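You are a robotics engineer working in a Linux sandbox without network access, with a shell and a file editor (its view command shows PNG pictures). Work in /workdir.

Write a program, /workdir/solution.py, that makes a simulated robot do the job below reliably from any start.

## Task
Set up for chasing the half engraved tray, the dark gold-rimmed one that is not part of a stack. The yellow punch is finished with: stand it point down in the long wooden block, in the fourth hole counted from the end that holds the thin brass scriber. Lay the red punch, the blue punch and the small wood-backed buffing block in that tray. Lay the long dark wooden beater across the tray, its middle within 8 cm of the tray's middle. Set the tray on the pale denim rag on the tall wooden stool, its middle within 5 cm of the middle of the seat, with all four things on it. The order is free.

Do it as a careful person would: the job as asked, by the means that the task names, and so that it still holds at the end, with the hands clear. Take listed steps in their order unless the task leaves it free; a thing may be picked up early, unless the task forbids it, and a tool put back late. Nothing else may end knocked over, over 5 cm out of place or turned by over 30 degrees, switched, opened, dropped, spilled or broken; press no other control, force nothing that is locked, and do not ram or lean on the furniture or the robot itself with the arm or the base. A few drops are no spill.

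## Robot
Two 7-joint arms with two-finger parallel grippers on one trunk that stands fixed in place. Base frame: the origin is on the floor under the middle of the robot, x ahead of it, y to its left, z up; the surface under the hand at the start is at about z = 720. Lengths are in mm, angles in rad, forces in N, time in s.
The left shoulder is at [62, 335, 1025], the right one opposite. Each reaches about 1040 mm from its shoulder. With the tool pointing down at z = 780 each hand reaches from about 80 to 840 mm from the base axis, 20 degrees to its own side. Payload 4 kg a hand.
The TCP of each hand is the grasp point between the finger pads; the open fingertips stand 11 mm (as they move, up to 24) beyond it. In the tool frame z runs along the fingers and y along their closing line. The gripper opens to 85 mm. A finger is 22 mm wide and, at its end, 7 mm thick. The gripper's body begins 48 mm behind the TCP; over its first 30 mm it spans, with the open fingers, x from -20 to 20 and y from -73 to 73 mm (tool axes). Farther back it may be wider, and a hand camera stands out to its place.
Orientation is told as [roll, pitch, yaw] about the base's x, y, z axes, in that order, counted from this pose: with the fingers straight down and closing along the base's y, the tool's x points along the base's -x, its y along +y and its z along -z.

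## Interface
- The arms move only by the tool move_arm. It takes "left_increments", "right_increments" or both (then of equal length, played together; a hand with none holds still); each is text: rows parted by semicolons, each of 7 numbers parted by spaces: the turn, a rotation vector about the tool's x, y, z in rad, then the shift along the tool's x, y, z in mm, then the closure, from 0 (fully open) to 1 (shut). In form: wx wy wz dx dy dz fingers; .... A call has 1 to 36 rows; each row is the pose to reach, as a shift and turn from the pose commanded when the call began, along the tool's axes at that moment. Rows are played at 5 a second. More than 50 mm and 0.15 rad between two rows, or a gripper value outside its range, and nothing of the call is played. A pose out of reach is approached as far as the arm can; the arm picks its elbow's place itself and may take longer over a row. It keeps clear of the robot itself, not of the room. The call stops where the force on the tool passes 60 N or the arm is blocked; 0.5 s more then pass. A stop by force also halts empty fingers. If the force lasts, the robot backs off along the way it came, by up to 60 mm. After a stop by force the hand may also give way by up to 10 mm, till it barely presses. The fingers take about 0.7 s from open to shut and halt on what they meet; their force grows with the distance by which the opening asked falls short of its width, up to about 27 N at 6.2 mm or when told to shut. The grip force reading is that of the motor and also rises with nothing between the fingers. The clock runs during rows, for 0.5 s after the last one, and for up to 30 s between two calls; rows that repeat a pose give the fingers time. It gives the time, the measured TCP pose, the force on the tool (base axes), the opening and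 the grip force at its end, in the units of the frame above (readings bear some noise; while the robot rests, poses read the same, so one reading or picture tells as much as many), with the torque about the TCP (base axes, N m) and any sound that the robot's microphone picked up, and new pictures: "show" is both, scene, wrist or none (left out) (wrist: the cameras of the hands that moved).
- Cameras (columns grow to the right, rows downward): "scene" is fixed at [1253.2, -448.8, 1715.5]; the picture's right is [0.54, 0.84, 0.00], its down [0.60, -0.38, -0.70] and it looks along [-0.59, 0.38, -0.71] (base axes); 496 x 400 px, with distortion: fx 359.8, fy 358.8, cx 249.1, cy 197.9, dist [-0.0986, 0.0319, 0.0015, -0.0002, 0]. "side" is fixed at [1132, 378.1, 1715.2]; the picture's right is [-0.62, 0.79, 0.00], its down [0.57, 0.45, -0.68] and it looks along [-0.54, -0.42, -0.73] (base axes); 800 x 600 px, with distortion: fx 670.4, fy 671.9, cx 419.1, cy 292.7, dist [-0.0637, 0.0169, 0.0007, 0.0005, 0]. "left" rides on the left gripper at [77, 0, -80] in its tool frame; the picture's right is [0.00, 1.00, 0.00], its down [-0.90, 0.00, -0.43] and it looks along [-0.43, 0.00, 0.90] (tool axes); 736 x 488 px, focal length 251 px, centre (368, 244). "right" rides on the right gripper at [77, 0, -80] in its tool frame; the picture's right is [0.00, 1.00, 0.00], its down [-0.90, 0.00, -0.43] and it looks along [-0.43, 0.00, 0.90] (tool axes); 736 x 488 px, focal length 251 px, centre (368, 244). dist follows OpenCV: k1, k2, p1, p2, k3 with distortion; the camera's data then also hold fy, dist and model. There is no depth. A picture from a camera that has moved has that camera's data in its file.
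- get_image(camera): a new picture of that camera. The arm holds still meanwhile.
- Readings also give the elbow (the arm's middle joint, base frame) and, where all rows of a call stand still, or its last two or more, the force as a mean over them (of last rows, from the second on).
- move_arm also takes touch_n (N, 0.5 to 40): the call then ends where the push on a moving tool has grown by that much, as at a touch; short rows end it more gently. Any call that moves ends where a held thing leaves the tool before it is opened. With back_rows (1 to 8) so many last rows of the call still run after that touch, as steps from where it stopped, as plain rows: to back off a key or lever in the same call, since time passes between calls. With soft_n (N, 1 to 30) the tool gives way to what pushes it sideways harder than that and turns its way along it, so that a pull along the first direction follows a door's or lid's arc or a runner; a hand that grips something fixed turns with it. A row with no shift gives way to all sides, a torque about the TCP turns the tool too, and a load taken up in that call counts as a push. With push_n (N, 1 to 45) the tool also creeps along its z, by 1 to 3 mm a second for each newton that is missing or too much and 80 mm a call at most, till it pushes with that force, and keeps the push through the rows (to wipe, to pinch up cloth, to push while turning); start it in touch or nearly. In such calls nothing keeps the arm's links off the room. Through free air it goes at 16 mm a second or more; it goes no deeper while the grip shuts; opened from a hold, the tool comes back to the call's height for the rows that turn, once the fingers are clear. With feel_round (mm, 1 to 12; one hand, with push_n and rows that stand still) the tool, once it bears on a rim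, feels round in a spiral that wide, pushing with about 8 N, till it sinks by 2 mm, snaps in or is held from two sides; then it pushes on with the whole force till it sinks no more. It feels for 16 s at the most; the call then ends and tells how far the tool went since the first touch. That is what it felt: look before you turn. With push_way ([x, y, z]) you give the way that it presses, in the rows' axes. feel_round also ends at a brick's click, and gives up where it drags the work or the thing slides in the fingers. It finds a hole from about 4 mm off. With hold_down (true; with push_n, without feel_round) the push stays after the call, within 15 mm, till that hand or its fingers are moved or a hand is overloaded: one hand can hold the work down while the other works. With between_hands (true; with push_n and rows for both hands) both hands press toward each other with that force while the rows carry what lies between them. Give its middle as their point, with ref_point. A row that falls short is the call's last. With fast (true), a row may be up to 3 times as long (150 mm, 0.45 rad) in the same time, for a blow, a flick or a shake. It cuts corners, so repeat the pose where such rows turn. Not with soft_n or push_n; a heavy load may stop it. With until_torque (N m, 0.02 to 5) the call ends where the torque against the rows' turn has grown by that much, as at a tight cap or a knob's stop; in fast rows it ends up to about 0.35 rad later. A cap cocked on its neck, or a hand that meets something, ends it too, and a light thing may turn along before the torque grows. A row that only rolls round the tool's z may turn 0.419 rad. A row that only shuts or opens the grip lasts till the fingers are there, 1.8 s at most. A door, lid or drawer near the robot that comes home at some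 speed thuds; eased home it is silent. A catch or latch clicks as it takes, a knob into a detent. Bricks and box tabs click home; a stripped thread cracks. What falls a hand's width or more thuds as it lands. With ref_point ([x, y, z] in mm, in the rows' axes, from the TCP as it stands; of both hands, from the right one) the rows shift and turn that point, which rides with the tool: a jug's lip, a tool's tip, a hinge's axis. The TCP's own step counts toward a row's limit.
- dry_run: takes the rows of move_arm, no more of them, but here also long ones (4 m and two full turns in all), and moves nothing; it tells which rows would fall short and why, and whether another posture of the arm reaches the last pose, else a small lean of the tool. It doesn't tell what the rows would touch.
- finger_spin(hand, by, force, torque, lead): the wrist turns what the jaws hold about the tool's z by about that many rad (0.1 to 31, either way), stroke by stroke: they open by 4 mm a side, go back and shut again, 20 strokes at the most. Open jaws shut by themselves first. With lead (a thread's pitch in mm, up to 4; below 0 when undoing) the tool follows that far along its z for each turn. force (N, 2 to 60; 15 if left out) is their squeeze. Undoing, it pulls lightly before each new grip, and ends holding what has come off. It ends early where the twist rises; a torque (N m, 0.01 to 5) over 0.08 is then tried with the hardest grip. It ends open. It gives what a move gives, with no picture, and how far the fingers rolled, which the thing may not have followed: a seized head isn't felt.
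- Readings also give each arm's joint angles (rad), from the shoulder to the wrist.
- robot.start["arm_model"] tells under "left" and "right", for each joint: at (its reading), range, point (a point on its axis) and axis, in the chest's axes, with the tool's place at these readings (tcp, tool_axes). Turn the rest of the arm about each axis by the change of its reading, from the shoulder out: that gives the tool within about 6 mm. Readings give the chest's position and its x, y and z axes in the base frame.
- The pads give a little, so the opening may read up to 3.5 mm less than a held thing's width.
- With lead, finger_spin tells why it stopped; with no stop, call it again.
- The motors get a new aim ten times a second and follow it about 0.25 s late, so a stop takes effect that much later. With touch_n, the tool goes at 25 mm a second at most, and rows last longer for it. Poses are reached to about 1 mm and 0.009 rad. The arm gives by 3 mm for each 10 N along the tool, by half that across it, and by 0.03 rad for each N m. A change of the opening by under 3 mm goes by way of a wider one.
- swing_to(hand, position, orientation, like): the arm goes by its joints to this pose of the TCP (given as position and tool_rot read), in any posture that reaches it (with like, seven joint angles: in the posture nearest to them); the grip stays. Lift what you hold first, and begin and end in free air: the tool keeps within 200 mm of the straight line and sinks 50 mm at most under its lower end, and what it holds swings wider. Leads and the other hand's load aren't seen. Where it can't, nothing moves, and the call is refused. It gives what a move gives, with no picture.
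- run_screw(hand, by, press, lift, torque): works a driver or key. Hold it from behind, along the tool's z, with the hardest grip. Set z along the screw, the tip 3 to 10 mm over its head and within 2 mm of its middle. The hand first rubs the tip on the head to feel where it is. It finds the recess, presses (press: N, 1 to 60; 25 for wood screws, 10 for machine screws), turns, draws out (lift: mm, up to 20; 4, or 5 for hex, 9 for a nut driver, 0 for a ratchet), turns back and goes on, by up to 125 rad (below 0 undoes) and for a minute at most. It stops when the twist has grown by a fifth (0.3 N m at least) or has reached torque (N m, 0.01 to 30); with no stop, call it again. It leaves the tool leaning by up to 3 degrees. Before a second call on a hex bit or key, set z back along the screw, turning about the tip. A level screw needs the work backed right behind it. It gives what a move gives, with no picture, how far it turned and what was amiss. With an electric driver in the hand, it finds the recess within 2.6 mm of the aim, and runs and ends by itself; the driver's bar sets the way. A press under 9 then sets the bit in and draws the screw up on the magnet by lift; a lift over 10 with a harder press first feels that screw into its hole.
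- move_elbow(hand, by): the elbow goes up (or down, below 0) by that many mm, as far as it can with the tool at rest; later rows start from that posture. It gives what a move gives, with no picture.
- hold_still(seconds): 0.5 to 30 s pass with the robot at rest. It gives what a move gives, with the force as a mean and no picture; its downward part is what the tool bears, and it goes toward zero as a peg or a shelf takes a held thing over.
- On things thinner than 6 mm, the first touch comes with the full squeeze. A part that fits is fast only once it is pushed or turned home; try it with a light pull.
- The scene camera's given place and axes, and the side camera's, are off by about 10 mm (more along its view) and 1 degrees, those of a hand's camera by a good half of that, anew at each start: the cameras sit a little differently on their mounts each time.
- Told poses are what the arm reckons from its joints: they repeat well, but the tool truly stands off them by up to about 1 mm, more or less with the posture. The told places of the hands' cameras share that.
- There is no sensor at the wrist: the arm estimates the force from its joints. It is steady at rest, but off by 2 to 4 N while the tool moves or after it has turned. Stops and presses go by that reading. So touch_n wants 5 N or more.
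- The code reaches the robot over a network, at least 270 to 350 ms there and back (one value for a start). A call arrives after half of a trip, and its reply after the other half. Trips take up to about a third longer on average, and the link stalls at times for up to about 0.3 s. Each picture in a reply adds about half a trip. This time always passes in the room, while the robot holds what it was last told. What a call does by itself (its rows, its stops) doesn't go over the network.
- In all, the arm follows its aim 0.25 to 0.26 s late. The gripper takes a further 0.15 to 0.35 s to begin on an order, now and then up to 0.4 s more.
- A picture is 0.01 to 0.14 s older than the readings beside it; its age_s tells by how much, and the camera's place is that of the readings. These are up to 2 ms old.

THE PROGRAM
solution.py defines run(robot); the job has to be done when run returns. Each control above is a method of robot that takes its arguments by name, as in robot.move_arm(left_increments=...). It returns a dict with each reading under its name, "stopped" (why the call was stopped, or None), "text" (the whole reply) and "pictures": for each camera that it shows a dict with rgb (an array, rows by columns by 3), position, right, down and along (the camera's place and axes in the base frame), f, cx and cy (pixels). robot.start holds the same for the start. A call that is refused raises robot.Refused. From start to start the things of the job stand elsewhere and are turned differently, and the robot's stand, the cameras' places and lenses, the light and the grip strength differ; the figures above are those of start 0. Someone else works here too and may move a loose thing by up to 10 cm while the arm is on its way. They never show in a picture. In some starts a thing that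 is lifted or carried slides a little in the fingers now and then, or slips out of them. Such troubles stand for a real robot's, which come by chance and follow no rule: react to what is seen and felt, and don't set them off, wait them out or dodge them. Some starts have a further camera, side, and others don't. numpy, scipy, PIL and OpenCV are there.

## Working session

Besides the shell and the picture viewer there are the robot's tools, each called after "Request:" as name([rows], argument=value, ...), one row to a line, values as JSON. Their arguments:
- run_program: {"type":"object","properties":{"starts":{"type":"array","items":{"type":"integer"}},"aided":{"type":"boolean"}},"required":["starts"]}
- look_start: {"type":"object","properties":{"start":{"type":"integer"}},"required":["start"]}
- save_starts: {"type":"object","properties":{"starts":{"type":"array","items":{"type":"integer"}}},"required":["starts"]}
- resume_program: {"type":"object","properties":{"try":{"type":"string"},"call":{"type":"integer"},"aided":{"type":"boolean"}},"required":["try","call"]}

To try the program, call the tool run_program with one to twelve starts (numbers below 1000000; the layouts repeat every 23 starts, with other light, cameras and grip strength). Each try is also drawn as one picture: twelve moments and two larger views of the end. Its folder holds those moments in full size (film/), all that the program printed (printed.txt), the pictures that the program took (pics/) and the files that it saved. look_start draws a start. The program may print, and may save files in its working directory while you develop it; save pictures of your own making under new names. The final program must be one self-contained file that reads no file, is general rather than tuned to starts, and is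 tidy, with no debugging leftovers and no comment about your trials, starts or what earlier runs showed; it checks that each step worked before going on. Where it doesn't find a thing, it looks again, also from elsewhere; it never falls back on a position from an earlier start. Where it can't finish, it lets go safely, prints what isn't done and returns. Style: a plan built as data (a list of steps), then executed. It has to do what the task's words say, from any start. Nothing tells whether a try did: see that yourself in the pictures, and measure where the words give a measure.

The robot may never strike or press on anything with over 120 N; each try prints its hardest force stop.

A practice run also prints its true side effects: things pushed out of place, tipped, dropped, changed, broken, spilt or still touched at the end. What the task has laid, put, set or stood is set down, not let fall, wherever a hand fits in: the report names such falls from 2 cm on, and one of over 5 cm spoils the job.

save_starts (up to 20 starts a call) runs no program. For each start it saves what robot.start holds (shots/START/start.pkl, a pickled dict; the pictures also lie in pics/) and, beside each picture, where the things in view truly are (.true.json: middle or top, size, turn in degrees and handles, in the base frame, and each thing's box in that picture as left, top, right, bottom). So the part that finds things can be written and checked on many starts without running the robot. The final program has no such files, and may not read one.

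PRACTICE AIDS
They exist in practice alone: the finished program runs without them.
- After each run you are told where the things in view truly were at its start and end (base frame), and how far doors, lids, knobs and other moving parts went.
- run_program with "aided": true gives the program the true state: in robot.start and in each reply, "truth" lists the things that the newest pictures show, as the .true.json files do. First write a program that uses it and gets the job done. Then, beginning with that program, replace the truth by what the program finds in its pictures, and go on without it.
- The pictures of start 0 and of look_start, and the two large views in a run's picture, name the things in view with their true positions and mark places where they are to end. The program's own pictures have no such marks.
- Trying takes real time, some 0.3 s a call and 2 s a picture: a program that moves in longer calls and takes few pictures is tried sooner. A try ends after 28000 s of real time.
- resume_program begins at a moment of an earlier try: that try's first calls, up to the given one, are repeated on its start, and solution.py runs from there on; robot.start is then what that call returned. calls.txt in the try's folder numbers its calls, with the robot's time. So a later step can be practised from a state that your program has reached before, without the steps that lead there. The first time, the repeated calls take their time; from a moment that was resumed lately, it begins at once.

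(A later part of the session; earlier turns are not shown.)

```bash
cd /workdir; sed -n 1,380p src/f_work.py
```

```text
# ------------------------------------------------------------------ looking and handling

CAMERA_PLACE, CAMERA_AXIS = vec(77, 0, -80), unit(vec(-0.43, 0, 0.9))     # in the tool frame
TABLE_MIDDLE, TABLE_REACH = vec(560, 0, TABLE), vec(380, 750)
STEEP, SLANTED = (25, 42, 58), (48, 58, 0)     # leans of the tool; at 25 degrees the camera looks straight down
PARKED = {"left": vec(350, 430, 1100), "right": vec(350, -430, 1100)}

# Poses high above everything from which the bench is surveyed: hand, place, yaw and lean of the tool.
OUTLOOKS = [
    ("right", (380, -420, 1130), 90, 20),
    ("left", (400, 230, 1200), -90, 20),
    ("left", (540, 300, 1300), -10, 50),
    ("left", (600, 40, 1300), 15, 50),
]
FURTHER_OUTLOOKS = [
    ("left", (400, 420, 1250), 20, 30),
    ("left", (520, 480, 1320), 30, 55),
    ("right", (450, -560, 1200), -30, 25),
    ("right", (560, -250, 1320), 10, 55),
    ("right", (450, -100, 1200), 40, 25),
]

AMPLE_ROOM, LEAST_ROOM = 8.0, 1.5
LEAD_IN, HOVER, LIFT, TRAY_LIFT = 52.0, 85.0, 70.0, 32.0
TOUCH_N, GUARD_N, FIRM_N = 6, 9, 14


class Impasse(Setback):
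    """There is no way to do a step as things stand."""


def entry(grasp):
    return grasp @ pose((0, 0, -LEAD_IN))


def hover(grasp):
    return shifted(entry(grasp), HOVER * UP)


def over(grasp):
    """The poses above a grasp from which a load may be lowered to it."""
    return [shifted(grasp, height * UP) for height in (110, 60)]


def lookout(grasp):
    """A pose above a grasp of the tray, high enough for a picture of all of it."""
    return shifted(hover(grasp), 100 * UP)


def way_out(grasp):
    """The path of the open hand from a grasp to its hover."""
    return np.concatenate([grasp[None], straight(grasp, entry(grasp), 20), straight(entry(grasp), hover(grasp), 25)])


def close_by(grasp):
    """The part of that path on which the hand is among things, a little clear of the ground."""
    return way_out(shifted(grasp, 4 * UP))[:6]


def way_in(grasp):
    """The path of the open hand from its lookout to a grasp of the tray."""
    return np.concatenate([straight(lookout(grasp), hover(grasp), 40), way_out(grasp)[::-1]])


def other(hand):
    return HANDS[1 - HANDS.index(hand)]


def by_room(options, room_of):
    """The options with ample room in their own order, then the tight ones, the roomiest first."""
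    tight = []
    for option in options:
        room = room_of(option)
        if room >= AMPLE_ROOM:
            yield option
        elif room >= LEAST_ROOM:
            tight.append((room, option))
    yield from (option for _, option in sorted(tight, key=lambda pair: -pair[0]))


class Mover:
    """Moves the hands through free air."""

    def __init__(self, robot):
        self.body, self.scene = Body(robot), Scene()

    def planner(self, hand, without=(), alone=False):
        """A planner for the hand; alone, it counts on the other arm making way."""
        obstacles = {name: distance for name, distance in self.scene.obstacles().items() if name not in without}
        if not alone:
            obstacles["other arm"] = spheres_distance(self.body.spheres(other(hand)))
        return Planner(self.body.arms[hand], obstacles | ROBOT_FRAME)

    def travel(self, paths):
        if self.body.play(paths):
            raise Setback(f"a hand was stopped on its way: {self.body.readings['stopped']}")

    def go(self, hand, goals):
        """Takes the empty hand to the first of the goals that it can get to. False if there is none."""
        planner, start = self.planner(hand), self.body.tool(hand)
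        clear = (T for T in goals if planner.arm.spans(T) and planner.room(T[None], hand_spheres(OPEN)) > 25)
        for goal in itertools.islice(clear, 12):
            for route in planner.routes(start, goal, self.body.angles(hand)):
                self.travel({hand: route.path})
                return True
        return False

    def park(self, hand):
        """Takes an empty hand out of the way."""
        if hand in self.body.loads:
            return
        if np.linalg.norm(self.body.tool(hand)[:3, 3] - PARKED[hand]) > 90:
            goals = [pose(PARKED[hand] + rise * UP, leaning(yaw, 0)) for yaw in fanned(0, 60, 3) for rise in (0, 80)]
            if not self.go(hand, goals):
                raise Setback(f"the {hand} hand finds no free way back")
        with contextlib.suppress(Setback):
            self.unwind(hand)

    def unwind(self, hand):
        """Undoes the twist that many moves add up to in a parked arm, if there is room for that."""
        arm, angles = self.body.arms[hand], self.body.angles(hand)
        if strain(angles) > 1:
            postures = np.linspace(angles, arm.follow(pose(PARKED[hand], leaning(0, 0)), AT_EASE)[0], 19)
            path = np.array([arm.forward(posture)[0] for posture in postures])
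            if self.planner(hand).room(path, hand_spheres(OPEN)) > 25:
                stride = 6 if np.ptp(path[:, :3, 3], axis=0).max() > 100 else 18
                for posture in postures[stride::stride]:
                    self.body.swing(hand, posture)

    def free_hands(self, place):
        """The empty hands, the one on that place's side first."""
        return [hand for hand in (HANDS if place[1] > -200 else HANDS[::-1]) if hand not in self.body.loads]


class Looker(Mover):
    """Keeps the scene up to date."""

    def view_from(self, hand, goals):
        """A view from the first of the tool poses that the hand can get to, or None."""
        self.body.openings[hand] = OPEN
        return self.body.view(hand) if self.go(hand, goals) else None

    def outlooks(self, poses):
        """Views from those of the poses that a free hand can get to."""
        for hand, place, yaw, lean in poses:
            if hand not in self.body.loads:
                if flat_distance(place, self.body.tool(other(hand))[:3, 3]) < 300:
                    self.park(other(hand))
                view = self.view_from(hand, [pose(vec(*place) + rise * UP, leaning(yaw, lean)) for rise in (0, 60)])
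                if view:
                    yield view

    def look(self, place, distance, turned=0, leans=STEEP):
        """A view of a place from above, at the first of the tool's leans that a free hand can manage."""
        for hand in self.free_hands(place):
            self.park(other(hand))
            outward, goals = bearing(place - self.body.arms[hand].shoulder), []
            for lean, farther, yaw in itertools.product(leans, (0, 70), fanned(outward + turned, 30, 5)):
                axes = leaning(yaw, lean)
                goals.append(pose(place - axes @ (CAMERA_PLACE + (distance + farther) * CAMERA_AXIS), axes))
            view = self.view_from(hand, goals)
            if view:
                return view
        raise Setback("no hand can get a view of the place")

    def look_at(self, name, T, farther=0, turned=0):
        """A view of a thing that should be at the pose T. A standing punch hides its sleeve from straight above."""
        distance = 380 if name in (TRAY, BEATER) else 300
        return self.look(T[:3, 3], distance + farther, turned, SLANTED if standing(T) else STEEP)

    def spot(self, name, views, near, reach, in_passing=False):
        """Finds a thing in the views and notes its pose. If it is not there, its old pose is in doubt.
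        A sighting in passing can confirm a pose or cast doubt on it, but does not settle a new one."""
        scene = self.scene
        sighting, old = find(scene, name, views, near, reach), scene.poses.get(name)
        if sighting is None or not credible(scene, name, sighting):
            scene.doubtful.add(name)
            return False
        score, kind, T = sighting
        same = old is not None and agree(name, old, T)
        if name == BLOCK and old is not None:
            T = T @ level((0, 0, 0), 0 if old[:3, 0] @ T[:3, 0] > 0 else 180)
            scene.block_read &= same
        clearer_stands = in_passing or same and name in (BLOCK, TRAY)
        if not clearer_stands or score > scene.scores[name] - 0.02:
            scene.scores[name], scene.kinds[name], scene.poses[name] = score, kind, T
        scene.doubtful.discard(name)
        if in_passing and not same:
            scene.doubtful.add(name)
        return True

    def refresh(self, view, sought=()):
        """Finds anew the sought things, and whatever else ought to be in plain view."""
        for name in THINGS:
            if name in self.scene.poses and (name in sought or in_plain_view(self.scene, name, view)):
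                self.spot(name, [view], self.scene.place(name), 130, name not in sought and self.scene.knows(name))

    def search(self, name):
        """Makes sure of a thing's pose: looks where it was last, from several sides, then everywhere."""
        scene = self.scene
        if scene.knows(name):
            return
        if name in scene.poses:
            last = scene.poses[name]
            for farther, turned, reach in ((0, 0, 150), (90, -80, 300), (90, 80, 300)):
                view = self.look_at(name, last, farther, turned)
                self.refresh(view)
                if self.spot(name, [view], last[:3, 3], reach):
                    return
        for view in self.outlooks(OUTLOOKS + FURTHER_OUTLOOKS) if name in THINGS else []:
            if glimpse := find(scene, name, [view], TABLE_MIDDLE, TABLE_REACH):
                with contextlib.suppress(Setback):
                    if self.spot(name, [self.look_at(name, glimpse.pose)], glimpse.pose[:3, 3], 100):
                        return
        raise Impasse(f"the {name} is nowhere to be seen")

    def study_block(self):
        """Looks closely at the block, to tell its ends apart and see what stands in it."""
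        scene, views = self.scene, []
        for turned in (-50, 0, -100, 50):
            self.search(BLOCK)
            views.append(self.look(scene.place(BLOCK), 290, turned))
            self.refresh(views[-1], [BLOCK])
            for name in PUNCHES:
                if not scene.knows(name):
                    self.spot(name, views[-1:], scene.place(BLOCK), 150)
            scene.block_read = scene.knows(BLOCK) and read_block(scene, views[-2:])
            if scene.block_read:
                return views
        raise Setback("the scriber's end of the block cannot be told")

    def note_seat(self, views):
        found = find_seat(views)
        if found:
            self.scene.poses[SEAT], self.scene.seat_half = found
        return bool(found)

    def survey(self):
        """Calibrates the hand cameras on the table top and finds the furniture and the things."""
        scene, body = self.scene, self.body
        views = [body.view(hand, body.robot.start["pictures"][hand]) for hand in HANDS]
        views += self.outlooks(OUTLOOKS)
        calibrate(views)
        scene.stacks, further = find_stacks(views), self.outlooks(FURTHER_OUTLOOKS)
        while not self.note_seat(views[::-1]) and (view := next(further, None)):
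            views.append(view)
        for name in THINGS:
            self.spot(name, views[:4], TABLE_MIDDLE, TABLE_REACH)
        if SEAT in scene.poses:
            views.append(self.look(scene.place(SEAT), 380))
        views += self.study_block()
        calibrate(views)
        self.note_seat(views[::-1])
        self.refresh(views[-1], [BLOCK])
        self.search(TRAY)
        scene.bare = scene.place(TRAY)


class Worker(Looker):
    """Takes things and puts them down."""

    def supports(self, kind, T):
        """What a thing rests on, or stands in, at the pose T."""
        centres, radii, obstacles = carry(T, kind.body[:, :3]), kind.body[:, 3], self.scene.obstacles()

        def bears(distance):
            near = distance(centres) - radii
            from_below = distance(centres + UP) - radii > near + 0.6
            return (near < 0).any() if standing(T) else ((near < 4) & from_below).any()

        return [name for name in ("table", TRAY, BLOCK, SEAT)
                if name != kind.name and name in obstacles and bears(obstacles[name])]

    def room_to_take(self, planner, T, grip):
        """The room that the open hand has round a thing at the pose T, and on its way there."""
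        grasp = T @ grip.tool
        if not planner.arm.spans(way_out(grasp)).all():
            return -np.inf
        return planner.room(close_by(grasp), hand_spheres(grip.opening), self.supports(grip.kind, T))

    def room_to_put(self, planner, T, grip):
        """The room that a thing has at the pose T, and the hand as it opens and leaves."""
        grasp, supports = T @ grip.tool, self.supports(grip.kind, T)
        if not planner.arm.spans(way_out(grasp)[:4]).all():
            return -np.inf
        room = planner.room(close_by(grasp), hand_spheres(grip.opening), supports)
        return room if standing(T) else min(room, planner.room(grasp[None], grip.thing(), supports))

    def bringings(self, planner, grip, start, angles, aims):
        """Aims that the held thing can be brought to, each with the route to a pose above it."""
        def routes(grasp):
            for above in over(grasp):
                onward = np.concatenate([straight(above, grasp, 40), way_out(grasp)[1:4]])
                for route in planner.routes(start, above, angles, grip):
                    if planner.trace(onward, route.angles) is not None:
                        yield route

        for aim in itertools.islice(by_room(aims, lambda aim: self.room_to_put(planner, aim, grip)), 6):
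            if route := next(routes(aim @ grip.tool), None):
                yield aim, route

    def plan_taking(self, hand, name, goal, alone=False):
        """A frame of the thing and a grip that serve the goal, with the hand's route to the hover; or None."""
        scene, body = self.scene, self.body
        aims, start = goal.aims(scene, name), body.tool(hand)
        empty, laden = self.planner(hand, alone=alone), self.planner(hand, [name], alone)
        options = [(T, grip) for grip in grips(scene.kinds[name], scene.poses[name], aims[0])
                   if empty.arm.spans(np.array(aims) @ grip.tool).any()
                   for T in frames(name, scene.poses[name], empty.arm.shoulder)]
        at_hand = [(T, grip) for T, grip in options if alike(start, hover(T @ grip.tool), 20, 7)]
        for some in (at_hand, options):
            for T, grip in itertools.islice(by_room(some, lambda option: self.room_to_take(laden, *option)), 12):
                grasp = T @ grip.tool
                lifted = shifted(grasp, LIFT * UP)
                down_and_up = np.concatenate([way_out(grasp)[::-1], straight(grasp, lifted, 25)])
                for route in empty.routes(start, hover(grasp), body.angles(hand)):
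                    angles = laden.trace(down_and_up, route.angles)
                    if angles is not None and next(self.bringings(laden, grip, lifted, angles, aims), None):
                        return T, grip, route
        return None

    def lower(self, hand, goal, beyond, force=TOUCH_N):
        """Lowers the tool toward goal, and a little beyond, until it touches. Gives its height over goal."""
        body = self.body
        near = body.tool(hand)[2, 3] < goal[2, 3] + 12
        if near or not body.line(hand, shifted(goal, 8 * UP), 5, touch_n=max(force, GUARD_N)):
            body.line(hand, shifted(goal, -beyond * UP), 2, touch_n=force)
        return body.tool(hand)[2, 3] - goal[2, 3]

    def withdraw(self, hand, opening):
        """Opens the fingers and takes the hand away from what is between them."""
        body = self.body
        body.fingers(hand, opening)
        grasp = body.tool(hand)
        rise = straight(entry(grasp), hover(grasp), 25) if body.arms[hand].spans(hover(grasp)) else []
        body.play({hand: np.array([*straight(grasp, entry(grasp), 10), *rise])})

    def close_on(self, hand, T, grip):
        """Brings the open fingers round the thing and shuts them. False if they did not get it."""
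        body, grasp = self.body, T @ grip.tool
        if body.line(hand, entry(grasp), 20):
            return False
        if grip.name in PUNCHES and not standing(T):
            # The pads reach a lying punch's middle only just above the ground, so that is felt for.
            if body.line(hand, shifted(grasp, 9 * UP), 5, touch_n=GUARD_N) or self.lower(hand, grasp, 10) > 5:
                return False
            body.line(hand, shifted(body.tool(hand), 2.3 * UP), 5)
        elif body.line(hand, grasp, 5, touch_n=GUARD_N) and not alike(body.tool(hand), grasp, 6, 5):
            return False
        body.fingers(hand, SHUT)
        widths = (grip.width, *np.multiply(grip.kind.half, 2))
        return any(abs(body.gap(hand) - width) < min(6, 0.7 * width) for width in widths)

    def take(self, name, goal):
        """Picks the thing up in a way that serves the goal. Gives the hand, or None if there is no such way."""
        scene, body = self.scene, self.body
        # A standing punch is held from the side, for which the farther arm has more room.
        sideways = standing(scene.poses[name]) or standing(goal.aims(scene, name)[0])
        for hand in self.free_hands(scene.place(name))[::-1 if sideways else 1]:
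            if self.plan_taking(hand, name, goal, alone=True):
                self.park(other(hand))
                if plan := self.plan_taking(hand, name, goal):
                    break
        else:
            return None
        _, grip, route = plan
        body.openings[hand] = grip.opening
        self.travel({hand: route.path})
        self.refresh(body.view(hand), [name])
        plan = scene.knows(name) and self.plan_taking(hand, name, goal)
        if not plan or not alike(body.tool(hand), hover(plan[0] @ plan[1].tool), 20, 7):
            raise Setback(f"the {name} is not where it was seen before")
        T, grip, _ = plan
        body.openings[hand] = grip.opening
        if not self.close_on(hand, T, grip):
            scene.doubtful.add(name)
            self.withdraw(hand, grip.opening)
            raise Setback(f"the fingers did not get the {name}")
        grip = replace(grip, width=body.gap(hand), opening=min(body.gap(hand) + grip.opening - grip.width, OPEN))
        body.loads[hand] = Load(grip, T)
```

```bash
cd /workdir; sed -n 381,740p src/f_work.py
```

```text
        del scene.poses[name]
        body.line(hand, shifted(body.tool(hand), LIFT * UP), 12)
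        return hand

    def unload(self, hand, T):
        """Notes that the hand's load has gone to the pose T, which a look has yet to confirm."""
        name = self.body.loads.pop(hand).grip.name
        self.scene.poses[name] = T
        self.scene.doubtful.add(name)

    def carry_to(self, hand, goal):
        """Brings the load above an aim of the goal, confirmed by a picture from there. Gives that aim."""
        scene, body, grip = self.scene, self.body, self.body.loads[hand].grip
        for looks in range(4):
            aims, start, planner = goal.aims(scene, grip.name), body.tool(hand), self.planner(hand)
            below = [aim for aim in aims if any(alike(start, above, 9, 5) for above in over(aim @ grip.tool))]
            for some in (below, aims):
                choices = list(itertools.islice(self.bringings(planner, grip, start, body.angles(hand), some), 2))
                if choices:
                    break
            else:
                raise Setback(f"there is no free way for the {grip.name}")
            aim, route = min(choices, key=lambda choice: choice[1].cost() + 0.2 * (choice is not choices[0]))
            if looks and some is below:
                return aim
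            self.travel({hand: route.path})
            if goal.support is None:
                return aim
            self.refresh(body.view(hand), [goal.support])
            self.search(goal.support)
            if goal.support == BLOCK and not scene.block_read:
                raise Setback("the block is not where it was seen before")
        raise Setback(f"the place for the {grip.name} keeps changing")

    def set_down(self, hand, grasp, force=TOUCH_N, sag=16):
        """Lowers the load until it rests. False unless the tool is then at grasp, or up to sag above it."""
        height = self.lower(hand, grasp, 16)
        if height > 8:      # an end that hangs low touches first
            height = self.lower(hand, grasp, 16, force)
        return -14 < height < sag

    def insert(self, hand, aim):
        """Lowers the held punch into the hole, feeling for the way in. False if it does not go in."""
        body, grasp = self.body, aim @ self.body.loads[hand].grip.tool

        def probe(trial):
            """Goes over to the trial just above where the tool is, then down. Gives the height it stops at."""
            height = min(body.tool(hand)[2, 3] - grasp[2, 3] + 4, HOLE_DEPTH + 12)
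            body.line(hand, shifted(body.tool(hand), 4 * UP), 5)
            body.line(hand, shifted(trial, height * UP), 12)
            body.line(hand, shifted(trial, -12 * UP), 2.5, touch_n=TOUCH_N)
            return body.tool(hand)[2, 3] - grasp[2, 3]

        # A punch that has turned in the fingers has its point farther out or in.
        for outward, aside in ((0, 0), (7, 0), (-7, 0), (0, 5), (0, -5), (14, 0), (-14, 0), (21, 0), (-21, 0)):
            mouth = shifted(grasp, aim[:3, :3] @ (0, aside, outward))
            first = probe(mouth)
            if first < HOLE_DEPTH - 12:
                break
        else:
            return False
        # With the point in, the sleeve may still catch on the hole's edge.
        height = first
        for angle in np.arange(8) * 135:
            if height < max(3.5, first - 6):
                break
            height = probe(shifted(mouth, 2.8 * heading(angle)))
        if height < 18:
            self.nestle(hand, aim)
        return height < 18

    def nestle(self, hand, aim):
        """Leans the punch lightly into a corner of its hole. Let go without that, it may topple and skid to a slant."""
        corners = [self.scene.poses[BLOCK][:3, :3] @ heading(angle) for angle in range(45, 360, 90)]
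        corner, tool = max(corners, key=lambda way: way @ aim[:3, 2]), self.body.tool(hand)
        leant = pose(tool[:3, 3] + UP + 7 * corner, turn(np.radians(1.5) * np.cross(UP, corner)) @ tool[:3, :3])
        raised = shifted(tool, UP)
        self.body.play({hand: np.array([raised, *straight(raised, leant, 2), leant, shifted(leant, -corner)])})

    def put(self, hand, goal):
        body, grip = self.body, self.body.loads[hand].grip
        aim = self.carry_to(hand, goal)
        if not (self.insert(hand, aim) if standing(aim) else self.set_down(hand, aim @ grip.tool)):
            body.line(hand, shifted(body.tool(hand), 50 * UP), 8)
            raise Setback(f"the {grip.name} did not come to rest where it should")
        self.unload(hand, aim)
        self.scene.fallen.discard(grip.name)
        self.withdraw(hand, grip.opening)

    def empty_hands(self):
        """Sets down what the hands still hold, and notes what has slipped from them."""
        scene, body = self.scene, self.body
        for hand, load in list(body.loads.items()):
            grip = load.grip
            for goal in (Back(load.origin), Aside()):
                if hand in body.loads and grip.fills(body.gap(hand)):
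                    with contextlib.suppress(Setback):
                        self.put(hand, goal)
            if hand in body.loads:
                T = body.tool(hand) @ inverse(grip.tool)
                T = scene.resting(grip.kind, vec(*T[:2, 3], bearing(T[:3, 0]))[None])[0]
                self.unload(hand, T)
                scene.fallen.add(grip.name)
                if grip.fills(body.gap(hand)):
                    self.lower(hand, pose((*body.tool(hand)[:2, 3], TABLE), body.tool(hand)[:3, :3]), 0)
                    self.withdraw(hand, grip.opening)

    def plan_loosening(self, hand, name):
        """A pose with the fingertips on the thing, the route to its hover, and a pull to where it can be taken;
        or None."""
        kind, T = self.scene.kinds[name], self.scene.poses[name]
        empty, beside = self.planner(hand), self.planner(hand, [name])
        for pull in pulls(name, T):
            moved = shifted(T, pull)
            slides = beside.room(straight(shifted(T, 4 * UP), shifted(moved, 4 * UP), 10), kind.body) > -3
            if slides and any(self.room_to_take(beside, moved, grip) > 3 for grip in grips(kind, moved, moved)):
                for press in presses(kind):
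                    first, last = T @ press, moved @ press
                    way = np.concatenate([way_out(first)[::-1], straight(first, last, 20), way_out(last)])
                    if beside.room(way, hand_spheres(SHUT)) > LEAST_ROOM:
                        for route in empty.routes(self.body.tool(hand), way[0], self.body.angles(hand)):
                            if beside.trace(way, route.angles) is not None:
                                return first, route, pull
        return None

    def loosen(self, name):
        """Drags a lying thing, under the shut fingertips, away from what hems it in. False if that cannot be done."""
        scene, body = self.scene, self.body
        for hand in self.free_hands(scene.place(name)):
            self.park(other(hand))
            if not standing(scene.poses[name]) and (plan := self.plan_loosening(hand, name)):
                press, route, pull = plan
                body.openings[hand] = SHUT
                self.travel({hand: np.concatenate([route.path, straight(hover(press), entry(press), 20)])})
                scene.doubtful.add(name)
                if abs(self.lower(hand, press, 8)) < 6:
                    body.line(hand, shifted(body.tool(hand), pull), 5, push_n=TOUCH_N)
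                    scene.poses[name] = shifted(scene.poses[name], pull)
                self.withdraw(hand, SHUT)
                return True
        return False

    def bring(self, name, goal):
        """Brings a thing to its goal, or else to a place from which it can be taken better. False if neither works."""
        for stage in (goal, Aside()):
            if hand := self.take(name, stage):
                self.put(hand, stage)
                return True
        return self.loosen(name)

    def perform(self, name, goal):
        """One try at a step: makes sure where things are, moves the thing, and looks at the result."""
        scene = self.scene
        for hand in HANDS:
            if strain(self.body.angles(hand)) > 3:
                self.park(hand)
        self.search(goal.support)
        self.search(name)
        if not scene.block_read:
            self.study_block()
        if not is_done(scene, name, goal):
            if not self.bring(name, goal):
                scene.fallen.discard(name)      # if it fell into its place, it may stay there
                raise Impasse(f"no hand can bring the {name} to its place")
            self.refresh(self.look_at(name, scene.poses[name]), [name])


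class Porter(Worker):
    """Also carries the tray, which takes both hands."""

    def flight(self, start, aim):
        """A free, level path for the laden tray from start to above aim, or None."""
        scene, laden = self.scene, [TRAY, *self.scene.riders()]
        balls = np.vstack([carry_spheres(scene.poses[name], scene.kinds[name].body) for name in laden])
        planner, top = self.planner("left", laden, alone=True), max(start[2, 3], aim[2, 3]) + TRAY_LIFT
        for aside in ((40, 0), (0, 0), (-50, -30), (-100, -60)):
            path = np.concatenate([start[None], sweep(start, start[:3, 3] + 24 * UP, 6)])
            # It comes in from higher up, in case it hangs low in the fingers as it passes the seat's edge.
            up = sweep(path[-1], vec(*start[:2, 3] + aside, top + 40), TRAY_PACE)
            across = sweep(up[-1], vec(*aim[:2, 3], top), TRAY_PACE, yaw=np.radians(bearing(aim[:3, 0])))
            path = np.concatenate([path, up, across])
            if planner.airy(start, path[1:], carry_spheres(inverse(start), balls), 12):
                return path
        return None

    def holds(self, hand, start, flights):
        """For each flight, the best pinch with which the hand can follow it and the route to that pinch; or None."""
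        body, options = self.body, pinches(hand)
        empty, beside = self.planner(hand, alone=True), self.planner(hand, [TRAY], alone=True)
        laden = self.planner(hand, [TRAY, *self.scene.riders()], alone=True)

        @functools.cache
        def room(grip):
            return self.room_to_take(beside, start, grip)

        @functools.cache
        def routes(grip):
            return empty.routes(body.tool(hand), lookout(start @ grip.tool), body.angles(hand))

        def whole_way(pinch, flight):
            path = pinch.path(flight, pinch.grip.tool)
            down = shifted(path[-1], -TRAY_LIFT * UP)
            return np.concatenate([way_in(path[0]), path, straight(path[-1], down, 25), way_out(down)[1:4]])

        def best(flight):
            ways = ((pinch, whole_way(pinch, flight)) for pinch in by_room(options, lambda pinch: room(pinch.grip)))
            ways = ((pinch, way) for pinch, way in ways
                    if laden.arm.spans(way).all() and laden.room(way, hand_spheres(22), ["table", SEAT]) > 5)
            for pinch, way in itertools.islice(ways, 10):
                for route in routes(pinch.grip):
                    if laden.trace(way, route.angles) is not None:
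                        return pinch, route
            return None

        return [best(flight) for flight in flights]

    def plan_carrying(self, goal):
        """An aim of the goal and, for each hand, a pinch and the route to it; or None."""
        start = level(self.scene.place(TRAY))
        flights = [(aim, self.flight(start, aim)) for aim in goal.aims(self.scene, TRAY)]
        flights = [(aim, flight) for aim, flight in flights if flight is not None]
        holds = [self.holds(hand, start, [flight for _, flight in flights]) for hand in HANDS]
        plans = [(aim, dict(zip(HANDS, pair))) for (aim, _), *pair in zip(flights, *holds) if all(pair)]
        return min(plans, key=lambda plan: sum(pinch.cost for pinch, _ in plan[1].values()), default=None)

    def pinch(self, hand, grip, route):
        """Closes a hand on the rim, after a look from above it."""
        scene, body, expected = self.scene, self.body, self.scene.place(TRAY)
        body.openings[hand] = grip.opening
        self.travel({hand: route.path})
        self.refresh(body.view(hand), [TRAY])
        if not scene.knows(TRAY) or flat_distance(scene.place(TRAY), expected) > 12:
            raise Setback("the tray is not where it was seen before")
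        if not self.close_on(hand, level(scene.place(TRAY)), grip):
            scene.doubtful.add(TRAY)
            self.withdraw(hand, grip.opening)
            raise Setback("the fingers did not get the tray")

    def fly(self, aim, pinched):
        """Carries the pinched tray to aim and sets it down. If that fails, it goes back down where it came from."""
        scene, body, start = self.scene, self.body, level(self.scene.place(TRAY))
        flight, laden = self.flight(start, aim), [TRAY, *scene.riders()]
        if flight is None:
            raise Setback("there is no free way for the tray")
        paths = {hand: pinch.path(flight, inverse(start) @ body.tool(hand))[1:] for hand, pinch in pinched.items()}
        for hand, path in paths.items():
            if self.planner(hand, laden, alone=True).trace(path, body.angles(hand)) is None:
                raise Setback(f"the {hand} arm could not follow the tray from the posture that it is in")
        body.loads = {hand: Load(pinch.grip, start) for hand, pinch in pinched.items()}
        scene.doubtful.update(laden, PUNCHES)       # the hands pass close by the block, too
        try:
            self.travel(paths)
            if not self.set_down("left", shifted(body.tool("left"), -TRAY_LIFT * UP), FIRM_N, TRAY_LIFT):
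                raise Setback("the tray did not come to rest where it should")
        except Setback:
            if not all(pinch.grip.fills(body.gap(hand)) for hand, pinch in pinched.items()):
                scene.fallen.update(laden)
            body.loads = {}
            reached = np.linalg.norm(paths["left"][:, :3, 3] - body.tool("left")[:3, 3], axis=1).argmin()
            back = {hand: path[reached::-1] for hand, path in paths.items()}
            if not body.play({hand: path[:-18] for hand, path in back.items()}):
                body.play({hand: path[-18:] for hand, path in back.items()}, touch_n=2 * FIRM_N)
            raise
        finally:
            body.loads = {}
        scene.poses.update({name: aim @ inverse(start) @ scene.poses[name] for name in laden})
        scene.fallen.discard(TRAY)

    def drag(self, hand):
        """Slides the tray toward one hand, away from what hems in the other. False if that cannot be done."""
        scene, body, start = self.scene, self.body, level(self.scene.place(TRAY))
        laden = [TRAY, *scene.riders()]
        empty, beside, free = (self.planner(hand, without) for without in ([], [TRAY], laden))
        options = sorted({pinch.grip for pinch in pinches(hand)}, key=lambda grip: tuple(grip.tool[0, ::-1]))
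        for grip in by_room(options, lambda grip: self.room_to_take(beside, start, grip)):
            grasp, pull = start @ grip.tool, 60 * heading(bearing(grip.tool[:3, 3]))
            way = np.concatenate([way_in(grasp), way_out(shifted(grasp, pull))])
            if free.room(shifted(start, pull)[None], KINDS[TRAY].body, ["table"]) > AMPLE_ROOM:
                for route in empty.routes(body.tool(hand), lookout(grasp), body.angles(hand)):
                    if free.trace(way, route.angles) is not None:
                        self.pinch(hand, grip, route)
                        scene.poses.update({name: shifted(scene.poses[name], pull) for name in laden})
                        scene.doubtful.update(laden)
                        body.line(hand, shifted(body.tool(hand), pull), 5, touch_n=2 * FIRM_N)
                        self.withdraw(hand, grip.opening)
                        return True
        return False

    def bring(self, name, goal):
        if name != TRAY:
            return super().bring(name, goal)
        self.park("right")
        plan, pinched = self.plan_carrying(goal), {}
        if plan is None:
            return flat_distance(self.scene.place(TRAY), self.scene.bare) < 140 and any(map(self.drag, HANDS[::-1]))
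        try:
            for hand, (pinch, route) in plan[1].items():
                self.pinch(hand, pinch.grip, route)
                pinched[hand] = pinch
            self.fly(plan[0], pinched)
        finally:
            for hand, pinch in reversed(pinched.items()):
                self.withdraw(hand, pinch.grip.opening)
        return True


# ------------------------------------------------------------------ the job

# The blue punch leaves the block first, to make room for the fingers at the fourth hole.
PLAN = [
    (BLUE, InTray(aside=-90)),
    (YELLOW, InHole(number=4)),
    (RED, InTray(aside=-48)),
    (BUFFER, InTray(aside=72)),
    (BEATER, AcrossTray(within=60)),
    (TRAY, OnSeat(within=35)),
]
ATTEMPTS = 12


def is_done(scene, name, goal):
    """A thing that fell is not done even where it fell into its place: it is to be set down there."""
    return scene.knows(name) and scene.knows(goal.support) and name not in scene.fallen and goal.met(scene, name)


def attempt(worker, action, *arguments):
    """Runs an action. Gives None, or the setback after telling it and emptying the hands."""
    try:
        return action(*arguments)
    except Setback as setback:
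        print(f"Setback: {setback}.")
        with contextlib.suppress(Setback):
            worker.empty_hands()
        return setback


def execute(worker, plan):
    """Always takes up the first step that is not done. One that is at an impasse even after a fresh look
    waits until another is done."""
    scene, attempts, impasses = worker.scene, collections.Counter(), collections.Counter()
    while steps := [(name, goal) for name, goal in plan
                    if not is_done(scene, name, goal) and attempts[name] < ATTEMPTS and impasses[name] < 2]:
        name, goal = steps[0]
        attempts[name] += 1
        if isinstance(attempt(worker, worker.perform, name, goal), Impasse):
            impasses[name] += 1
            scene.doubtful.add(name)
        elif is_done(scene, name, goal):
            impasses.clear()


def run(robot):
    worker = Porter(robot)
    if any(attempt(worker, worker.survey) is None for _ in range(2)):
        execute(worker, PLAN)
    for hand in HANDS:
        attempt(worker, worker.park, hand)
    left_over = [f"Not done: the {name} was not seen to {goal.words}."
                 for name, goal in PLAN if not is_done(worker.scene, name, goal)]
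    print("\n".join(left_over) or "Done.")
```

```bash
cd /workdir; cat src/d_body.py
```

```text
# ------------------------------------------------------------------ the robot

HANDS = ("left", "right")
OPEN, SHUT = 85.0, 0.0
ROWS_PER_CALL = 24
TURN_PER_MM = 0.003     # a row may turn by this many rad for each mm of its pace

WRIST_BEHIND = 310.0    # from the TCP back to the wrist joint
JOINT_MARGINS = (0.12, 0.08, 0.12, 0.05, 0.12, 0.08, 0.12)
AT_EASE = vec(0, 0.7, 0, 1.7, 0, 0.5, 0)

ROBOT_FRAME = {
    "pole": post_distance(vec(60, 0), 35, lambda r: 1600),
    "crossbar": box_distance(pose((50, 0, 700)), (120, 450, 45)),
}


class Setback(Exception):
    """Something did not go as meant. The step can be tried again after a new look."""


def strain(angles):
    """How far a posture is from one that leaves the arm free to go on in any direction."""
    return float((((angles - AT_EASE) * (0.4, 0.4, 0.9, 0, 0.7, 0.2, 0.25)) ** 2).sum())


class Arm:
    """A model of one arm: what it reaches, and where its links go."""

    def __init__(self, start, hand):
        model, chest = start["arm_model"][hand], pose(start["chest position"], np.transpose(start["chest axes"]))
        self.zero, self.limits = vec(*model["at"]), np.array(model["range"]) + np.outer(JOINT_MARGINS, (1, -1))
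        self.limits[3, 0] = 0.2    # the elbow is never quite straight
        self.points = carry(chest, model["point"])
        self.axes = np.array([unit(chest[:3, :3] @ axis) for axis in model["axis"]])
        self.tool = chest @ pose(model["tcp"], Rotation.from_matrix(np.transpose(model["tool_axes"])).as_matrix())
        self.shoulder = self.points[1]

    def forward(self, angles):
        """The tool's pose, and a point on each joint's axis with the axis itself."""
        R, shift, points, axes = np.eye(3), np.zeros(3), [], []
        for point, axis, change in zip(self.points, self.axes, angles - self.zero):
            points.append(R @ point + shift)
            axes.append(R @ axis)
            R = R @ turn(axis * change)
            shift = points[-1] - R @ point
        return pose(shift, R) @ self.tool, np.array(points), np.array(axes)

    def follow(self, goal, angles, limited=True):
        """The joint angles that bring the tool to goal with the least motion, and whether they do."""
        low, high = np.minimum(self.limits[:, 0], angles), np.maximum(self.limits[:, 1], angles)
        for _ in range(12):
            T, points, axes = self.forward(angles)
            error = np.r_[(goal[:3, 3] - T[:3, 3]) / 300, turn_of(goal[:3, :3] @ T[:3, :3].T)]
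            if error @ error < 0.004 ** 2:
                return angles, True
            J = np.vstack([np.cross(axes, T[:3, 3] - points).T / 300, axes.T])
            for _ in range(2):      # a joint that is at its limit leaves the work to the others
                change = J.T @ np.linalg.solve(J @ J.T + 0.002 * np.eye(6), error)
                stuck = np.where(change < 0, angles <= low, angles >= high)
                if not (limited and stuck.any()):
                    break
                J[:, stuck] = 0
            angles = angles + change * 0.4 / max(np.abs(change).max(), 0.4)
            angles = np.clip(angles, low, high) if limited else angles
        return angles, False

    def spans(self, T):
        """Whether the wrist is neither too near the shoulder nor too far from it, at a pose or at each of many."""
        reach = np.linalg.norm(T[..., :3, 3] - WRIST_BEHIND * T[..., :3, 2] - self.shoulder, axis=-1)
        return (255 < reach) & (reach < 721)

    def postures(self, T, angles):
        """Joint angles within the limits that give the pose T, with the wrist bent one way or the other."""
        if not self.spans(T):
            return []
        for goal in straight(self.forward(angles)[0], T, 130):
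            angles, _ = self.follow(goal, angles, limited=False)
        flipped = angles * (1, 1, 1, 1, 1, -1, 1) + (0, 0, 0, 0, np.pi, 0, np.pi)
        guesses = np.clip(np.radians(wrapped(np.degrees([angles, flipped]))), *self.limits.T)
        return [angles for angles, reached in (self.follow(T, guess) for guess in guesses) if reached]

    def arc(self, A, B, first, last, pace):
        """The tool's path from A to B while the joints turn evenly from their first angles to their last."""
        corners = [A, *(self.forward(angles)[0] for angles in np.linspace(first, last, 14)[1:-1]), B]
        fine = np.concatenate([straight(a, b, pace / 6) for a, b in zip(corners, corners[1:])])
        return fine[(len(fine) - 1) % 6::6]

    def links(self, angles):
        """Spheres along the upper arm and the forearm."""
        shoulder, elbow, wrist = self.forward(angles)[1][[1, 3, 5]]
        return np.array(chain(shoulder, elbow, 7, 55) + chain(elbow, wrist, 6, 52)[1:])


@dataclass
class Load:
    """What a hand holds."""
    grip: "Grip"
    origin: np.ndarray  # the pose it was taken from


class Body:
    """The robot's latest readings, and the calls that move it."""

    def __init__(self, robot):
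        self.robot, self.readings = robot, robot.start
        self.arms = {hand: Arm(robot.start, hand) for hand in HANDS}
        self.cameras = {hand: Camera() for hand in HANDS}
        self.openings = dict.fromkeys(HANDS, OPEN)
        self.loads = {}

    def tool(self, hand):
        axes = Rotation.from_euler("xyz", self.readings[f"{hand}_tool_rot"]).as_matrix() @ TOOL_DOWN
        return pose(self.readings[f"{hand}_position"], axes)

    def angles(self, hand):
        return vec(*self.readings[f"{hand}_joint angles"])

    def gap(self, hand):
        return self.readings[f"{hand}_finger_gap"]

    def outline(self, hand):
        """The hand and its load as spheres in the tool frame."""
        return self.loads[hand].grip.holding() if hand in self.loads else hand_spheres(self.gap(hand))

    def spheres(self, hand):
        return np.vstack([carry_spheres(self.tool(hand), self.outline(hand)), self.arms[hand].links(self.angles(hand))])

    def view(self, hand, picture=None):
        picture = picture or self.robot.get_image(camera=hand)["pictures"][hand]
        return View(picture, self.cameras[hand], np.vstack([self.spheres(h) for h in HANDS]))

    def call(self, control, **arguments):
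        try:
            self.readings = control(**arguments)
        except self.robot.Refused as refusal:
            raise Setback(f"a move was refused: {refusal}")

    def rows(self, hand, path):
        closure = 1 - self.openings[hand] / OPEN
        return ";".join(" ".join(f"{v:.4f}" for v in (*turn_of(T[:3, :3]), *T[:3, 3], closure))
                        for T in inverse(self.tool(hand)) @ path)

    def play(self, paths, **options):
        """Moves each named hand through its poses, one a row. True if that was stopped on the way."""
        for first in range(0, min(map(len, paths.values())), ROWS_PER_CALL):
            parts = {hand: path[first:first + ROWS_PER_CALL] for hand, path in paths.items()}
            rows = {f"{hand}_increments": self.rows(hand, part) for hand, part in parts.items()}
            self.call(self.robot.move_arm, **rows, **options)
            for hand in parts:
                if hand in self.loads and not self.loads[hand].grip.fills(self.gap(hand)):
                    raise Setback(f"the {self.loads[hand].grip.name} is no longer in the {hand} hand")
            if self.readings["stopped"]:
                return True
            for hand, part in parts.items():
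                if not alike(self.tool(hand), part[-1], 22, 6):
                    raise Setback(f"the {hand} hand fell short of its aim")
        return False

    def line(self, hand, goal, pace, **options):
        """Moves the tool straight to goal, by pace mm a row; a second hand on the same load goes along.
        True if that was stopped on the way."""
        path, hands = straight(self.tool(hand), goal, pace), self.loads if hand in self.loads else [hand]
        return self.play({h: path @ inverse(self.tool(hand)) @ self.tool(h) for h in hands}, **options)

    def fingers(self, hand, opening):
        self.openings[hand] = opening
        self.play({hand: self.tool(hand)[None]})

    def swing(self, hand, angles):
        """Turns the arm's joints to these angles."""
        T = self.arms[hand].forward(angles)[0]
        self.call(self.robot.swing_to, hand=hand, position=T[:3, 3].tolist(), like=angles.tolist(),
                  orientation=Rotation.from_matrix(T[:3, :3] @ TOOL_DOWN).as_euler("xyz").tolist())
        if self.readings["stopped"]:
            raise Setback(f"the {hand} hand was stopped on its way: {self.readings['stopped']}")


# ------------------------------------------------------------------ foreseeing motions

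CLUTTER = 65.0      # the height of odds and ends on the table that the scene does not list
EMPTY_PACE, LADEN_PACE, TRAY_PACE = 40, 28, 18      # mm a row
RISES = (0, 70, 160, 280)
SIDESTEPS = ((0, 0), (70, 0), (0, -70), (0, 70), (-70, 0), (150, 0))


def alike(A, B, distance, degrees):
    return (np.linalg.norm(A[:3, 3] - B[:3, 3]) < distance
            and np.linalg.norm(turn_of(A[:3, :3].T @ B[:3, :3])) < np.radians(degrees))


def sweep(start, place, pace, tilt=(0, 0, 0), yaw=0.0):
    """Poses from start along a line to place, turning by the vector tilt and by yaw rad about the vertical."""
    way, angle = place - start[:3, 3], np.linalg.norm(tilt) + abs(yaw)
    count = int(max(np.linalg.norm(way), angle / TURN_PER_MM) / pace) + 1
    done = np.linspace(0, 1, count + 1)[1:, None]
    poses = np.tile(np.eye(4), (count, 1, 1))
    turns = Rotation.from_rotvec(done * yaw * UP) * Rotation.from_rotvec(done * tilt)
    poses[:, :3, :3] = turns.as_matrix() @ start[:3, :3]
    poses[:, :3, 3] = start[:3, 3] + done * way
    return poses


def straight(A, B, pace):
    return sweep(A, B[:3, 3], pace, tilt=turn_of(B[:3, :3] @ A[:3, :3].T))


def swivels(A, B, pace):
    """The two straight paths from A to B that turn about the vertical, and tilt no more than they must."""
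    whole = B[:3, :3] @ A[:3, :3].T
    yaw = np.arctan2(whole[1, 0] - whole[0, 1], whole[0, 0] + whole[1, 1])
    tilt = turn_of(turn(-yaw * UP) @ whole)
    return [sweep(A, B[:3, 3], pace, tilt, way) for way in (yaw, yaw - np.copysign(2 * np.pi, yaw))]


def detours(A, path, pace):
    """The path from A itself, then ever higher and wider variants of it."""
    yield path
    for aside, rise in itertools.product(SIDESTEPS, RISES):
        top, across = max(A[2, 3], path[-1, 2, 3]) + rise, path.copy()
        across[:, :2, 3], across[:, 2, 3] = path[:, :2, 3] + aside, top
        up, down = sweep(A, vec(*A[:2, 3] + aside, top), pace), sweep(across[-1], path[-1, :3, 3], pace)
        yield np.concatenate([up, across, down])


@dataclass
class Route:
    path: np.ndarray    # the tool's poses, one a row
    angles: np.ndarray  # the joints at its end

    def cost(self):
        return strain(self.angles) + 0.03 * len(self.path)


class Planner:
    """Tries out one arm's motions among the obstacles, without moving."""

    def __init__(self, arm, obstacles):
        self.arm, self.obstacles = arm, obstacles

    def clearances(self, poses, outline):
        """For each obstacle, how near it comes at each pose to the spheres that ride with the tool."""
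        centres = np.einsum("mij,nj->mni", poses[:, :3, :3], outline[:, :3]) + poses[:, None, :3, 3]
        return {name: (distance(centres) - outline[:, 3]).min(axis=1) for name, distance in self.obstacles.items()}

    def room(self, path, outline, touching=()):
        """The least clearance of the spheres along the path, but for obstacles that they only touch."""
        nearest = {name: near.min() for name, near in self.clearances(path, outline).items()}
        return min(near for name, near in nearest.items() if name not in touching or near < -4)

    def trace(self, path, angles):
        """The joint angles at the path's end, or None if the arm cannot follow it freely."""
        links = [self.arm.links(angles)[2:]]
        for T in path:
            before = angles
            angles, reached = self.arm.follow(T, angles)
            if not reached or np.abs(angles - before).max() > 0.45:
                return None
            links.append(self.arm.links(angles)[2:])
        links = np.array(links)
        for name, distance in self.obstacles.items():
            near = (distance(links[..., :3]) - links[..., 3]).min(axis=1)
            if near.min() < min(10 + CLUTTER * (name == "table"), near[0] - 5):
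                return None
        return angles

    def airy(self, A, path, outline, room):
        """Whether the path gains that much room as it leaves A, and keeps it until it nears its end."""
        poses = np.concatenate([A[None], path])
        gone = np.r_[0, np.cumsum(np.linalg.norm(np.diff(poses[:, :2, 3], axis=0), axis=1))]
        for name, near in self.clearances(poses, outline).items():
            ends = np.minimum(near[0] + 0.2 * gone, near[-1] + 0.2 * (gone[-1] - gone))
            if (near < np.minimum(ends - 2, room + CLUTTER * (name == "table"))).any():
                return False
        return True

    def routes(self, A, B, angles, grip=None):
        """Free ways from A to B, with what the grip holds. The shortest that strains the arm least comes first."""
        postures = self.arm.postures(B, angles)
        if not postures:
            return []
        outline, pace = (grip.holding(), LADEN_PACE) if grip else (hand_spheres(OPEN), EMPTY_PACE)
        plain, arcs = swivels(A, B, pace), [self.arm.arc(A, B, angles, posture, pace) for posture in postures]
        choices = [plain[:1] + arcs] if grip is None else [plain, arcs] if grip.name in PUNCHES else [plain]
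        for room, bases in itertools.product((30, 12), choices):
            routes = []
            for base in bases:
                free = (path for path in detours(A, base, pace)
                        if self.arm.spans(path[3:]).all() and self.airy(A, path, outline, room))
                traced = (Route(path, self.trace(path, angles)) for path in itertools.islice(free, 3))
                routes += itertools.islice((route for route in traced if route.angles is not None), 1)
            if routes:
                return sorted(routes, key=Route.cost)
        return []
```

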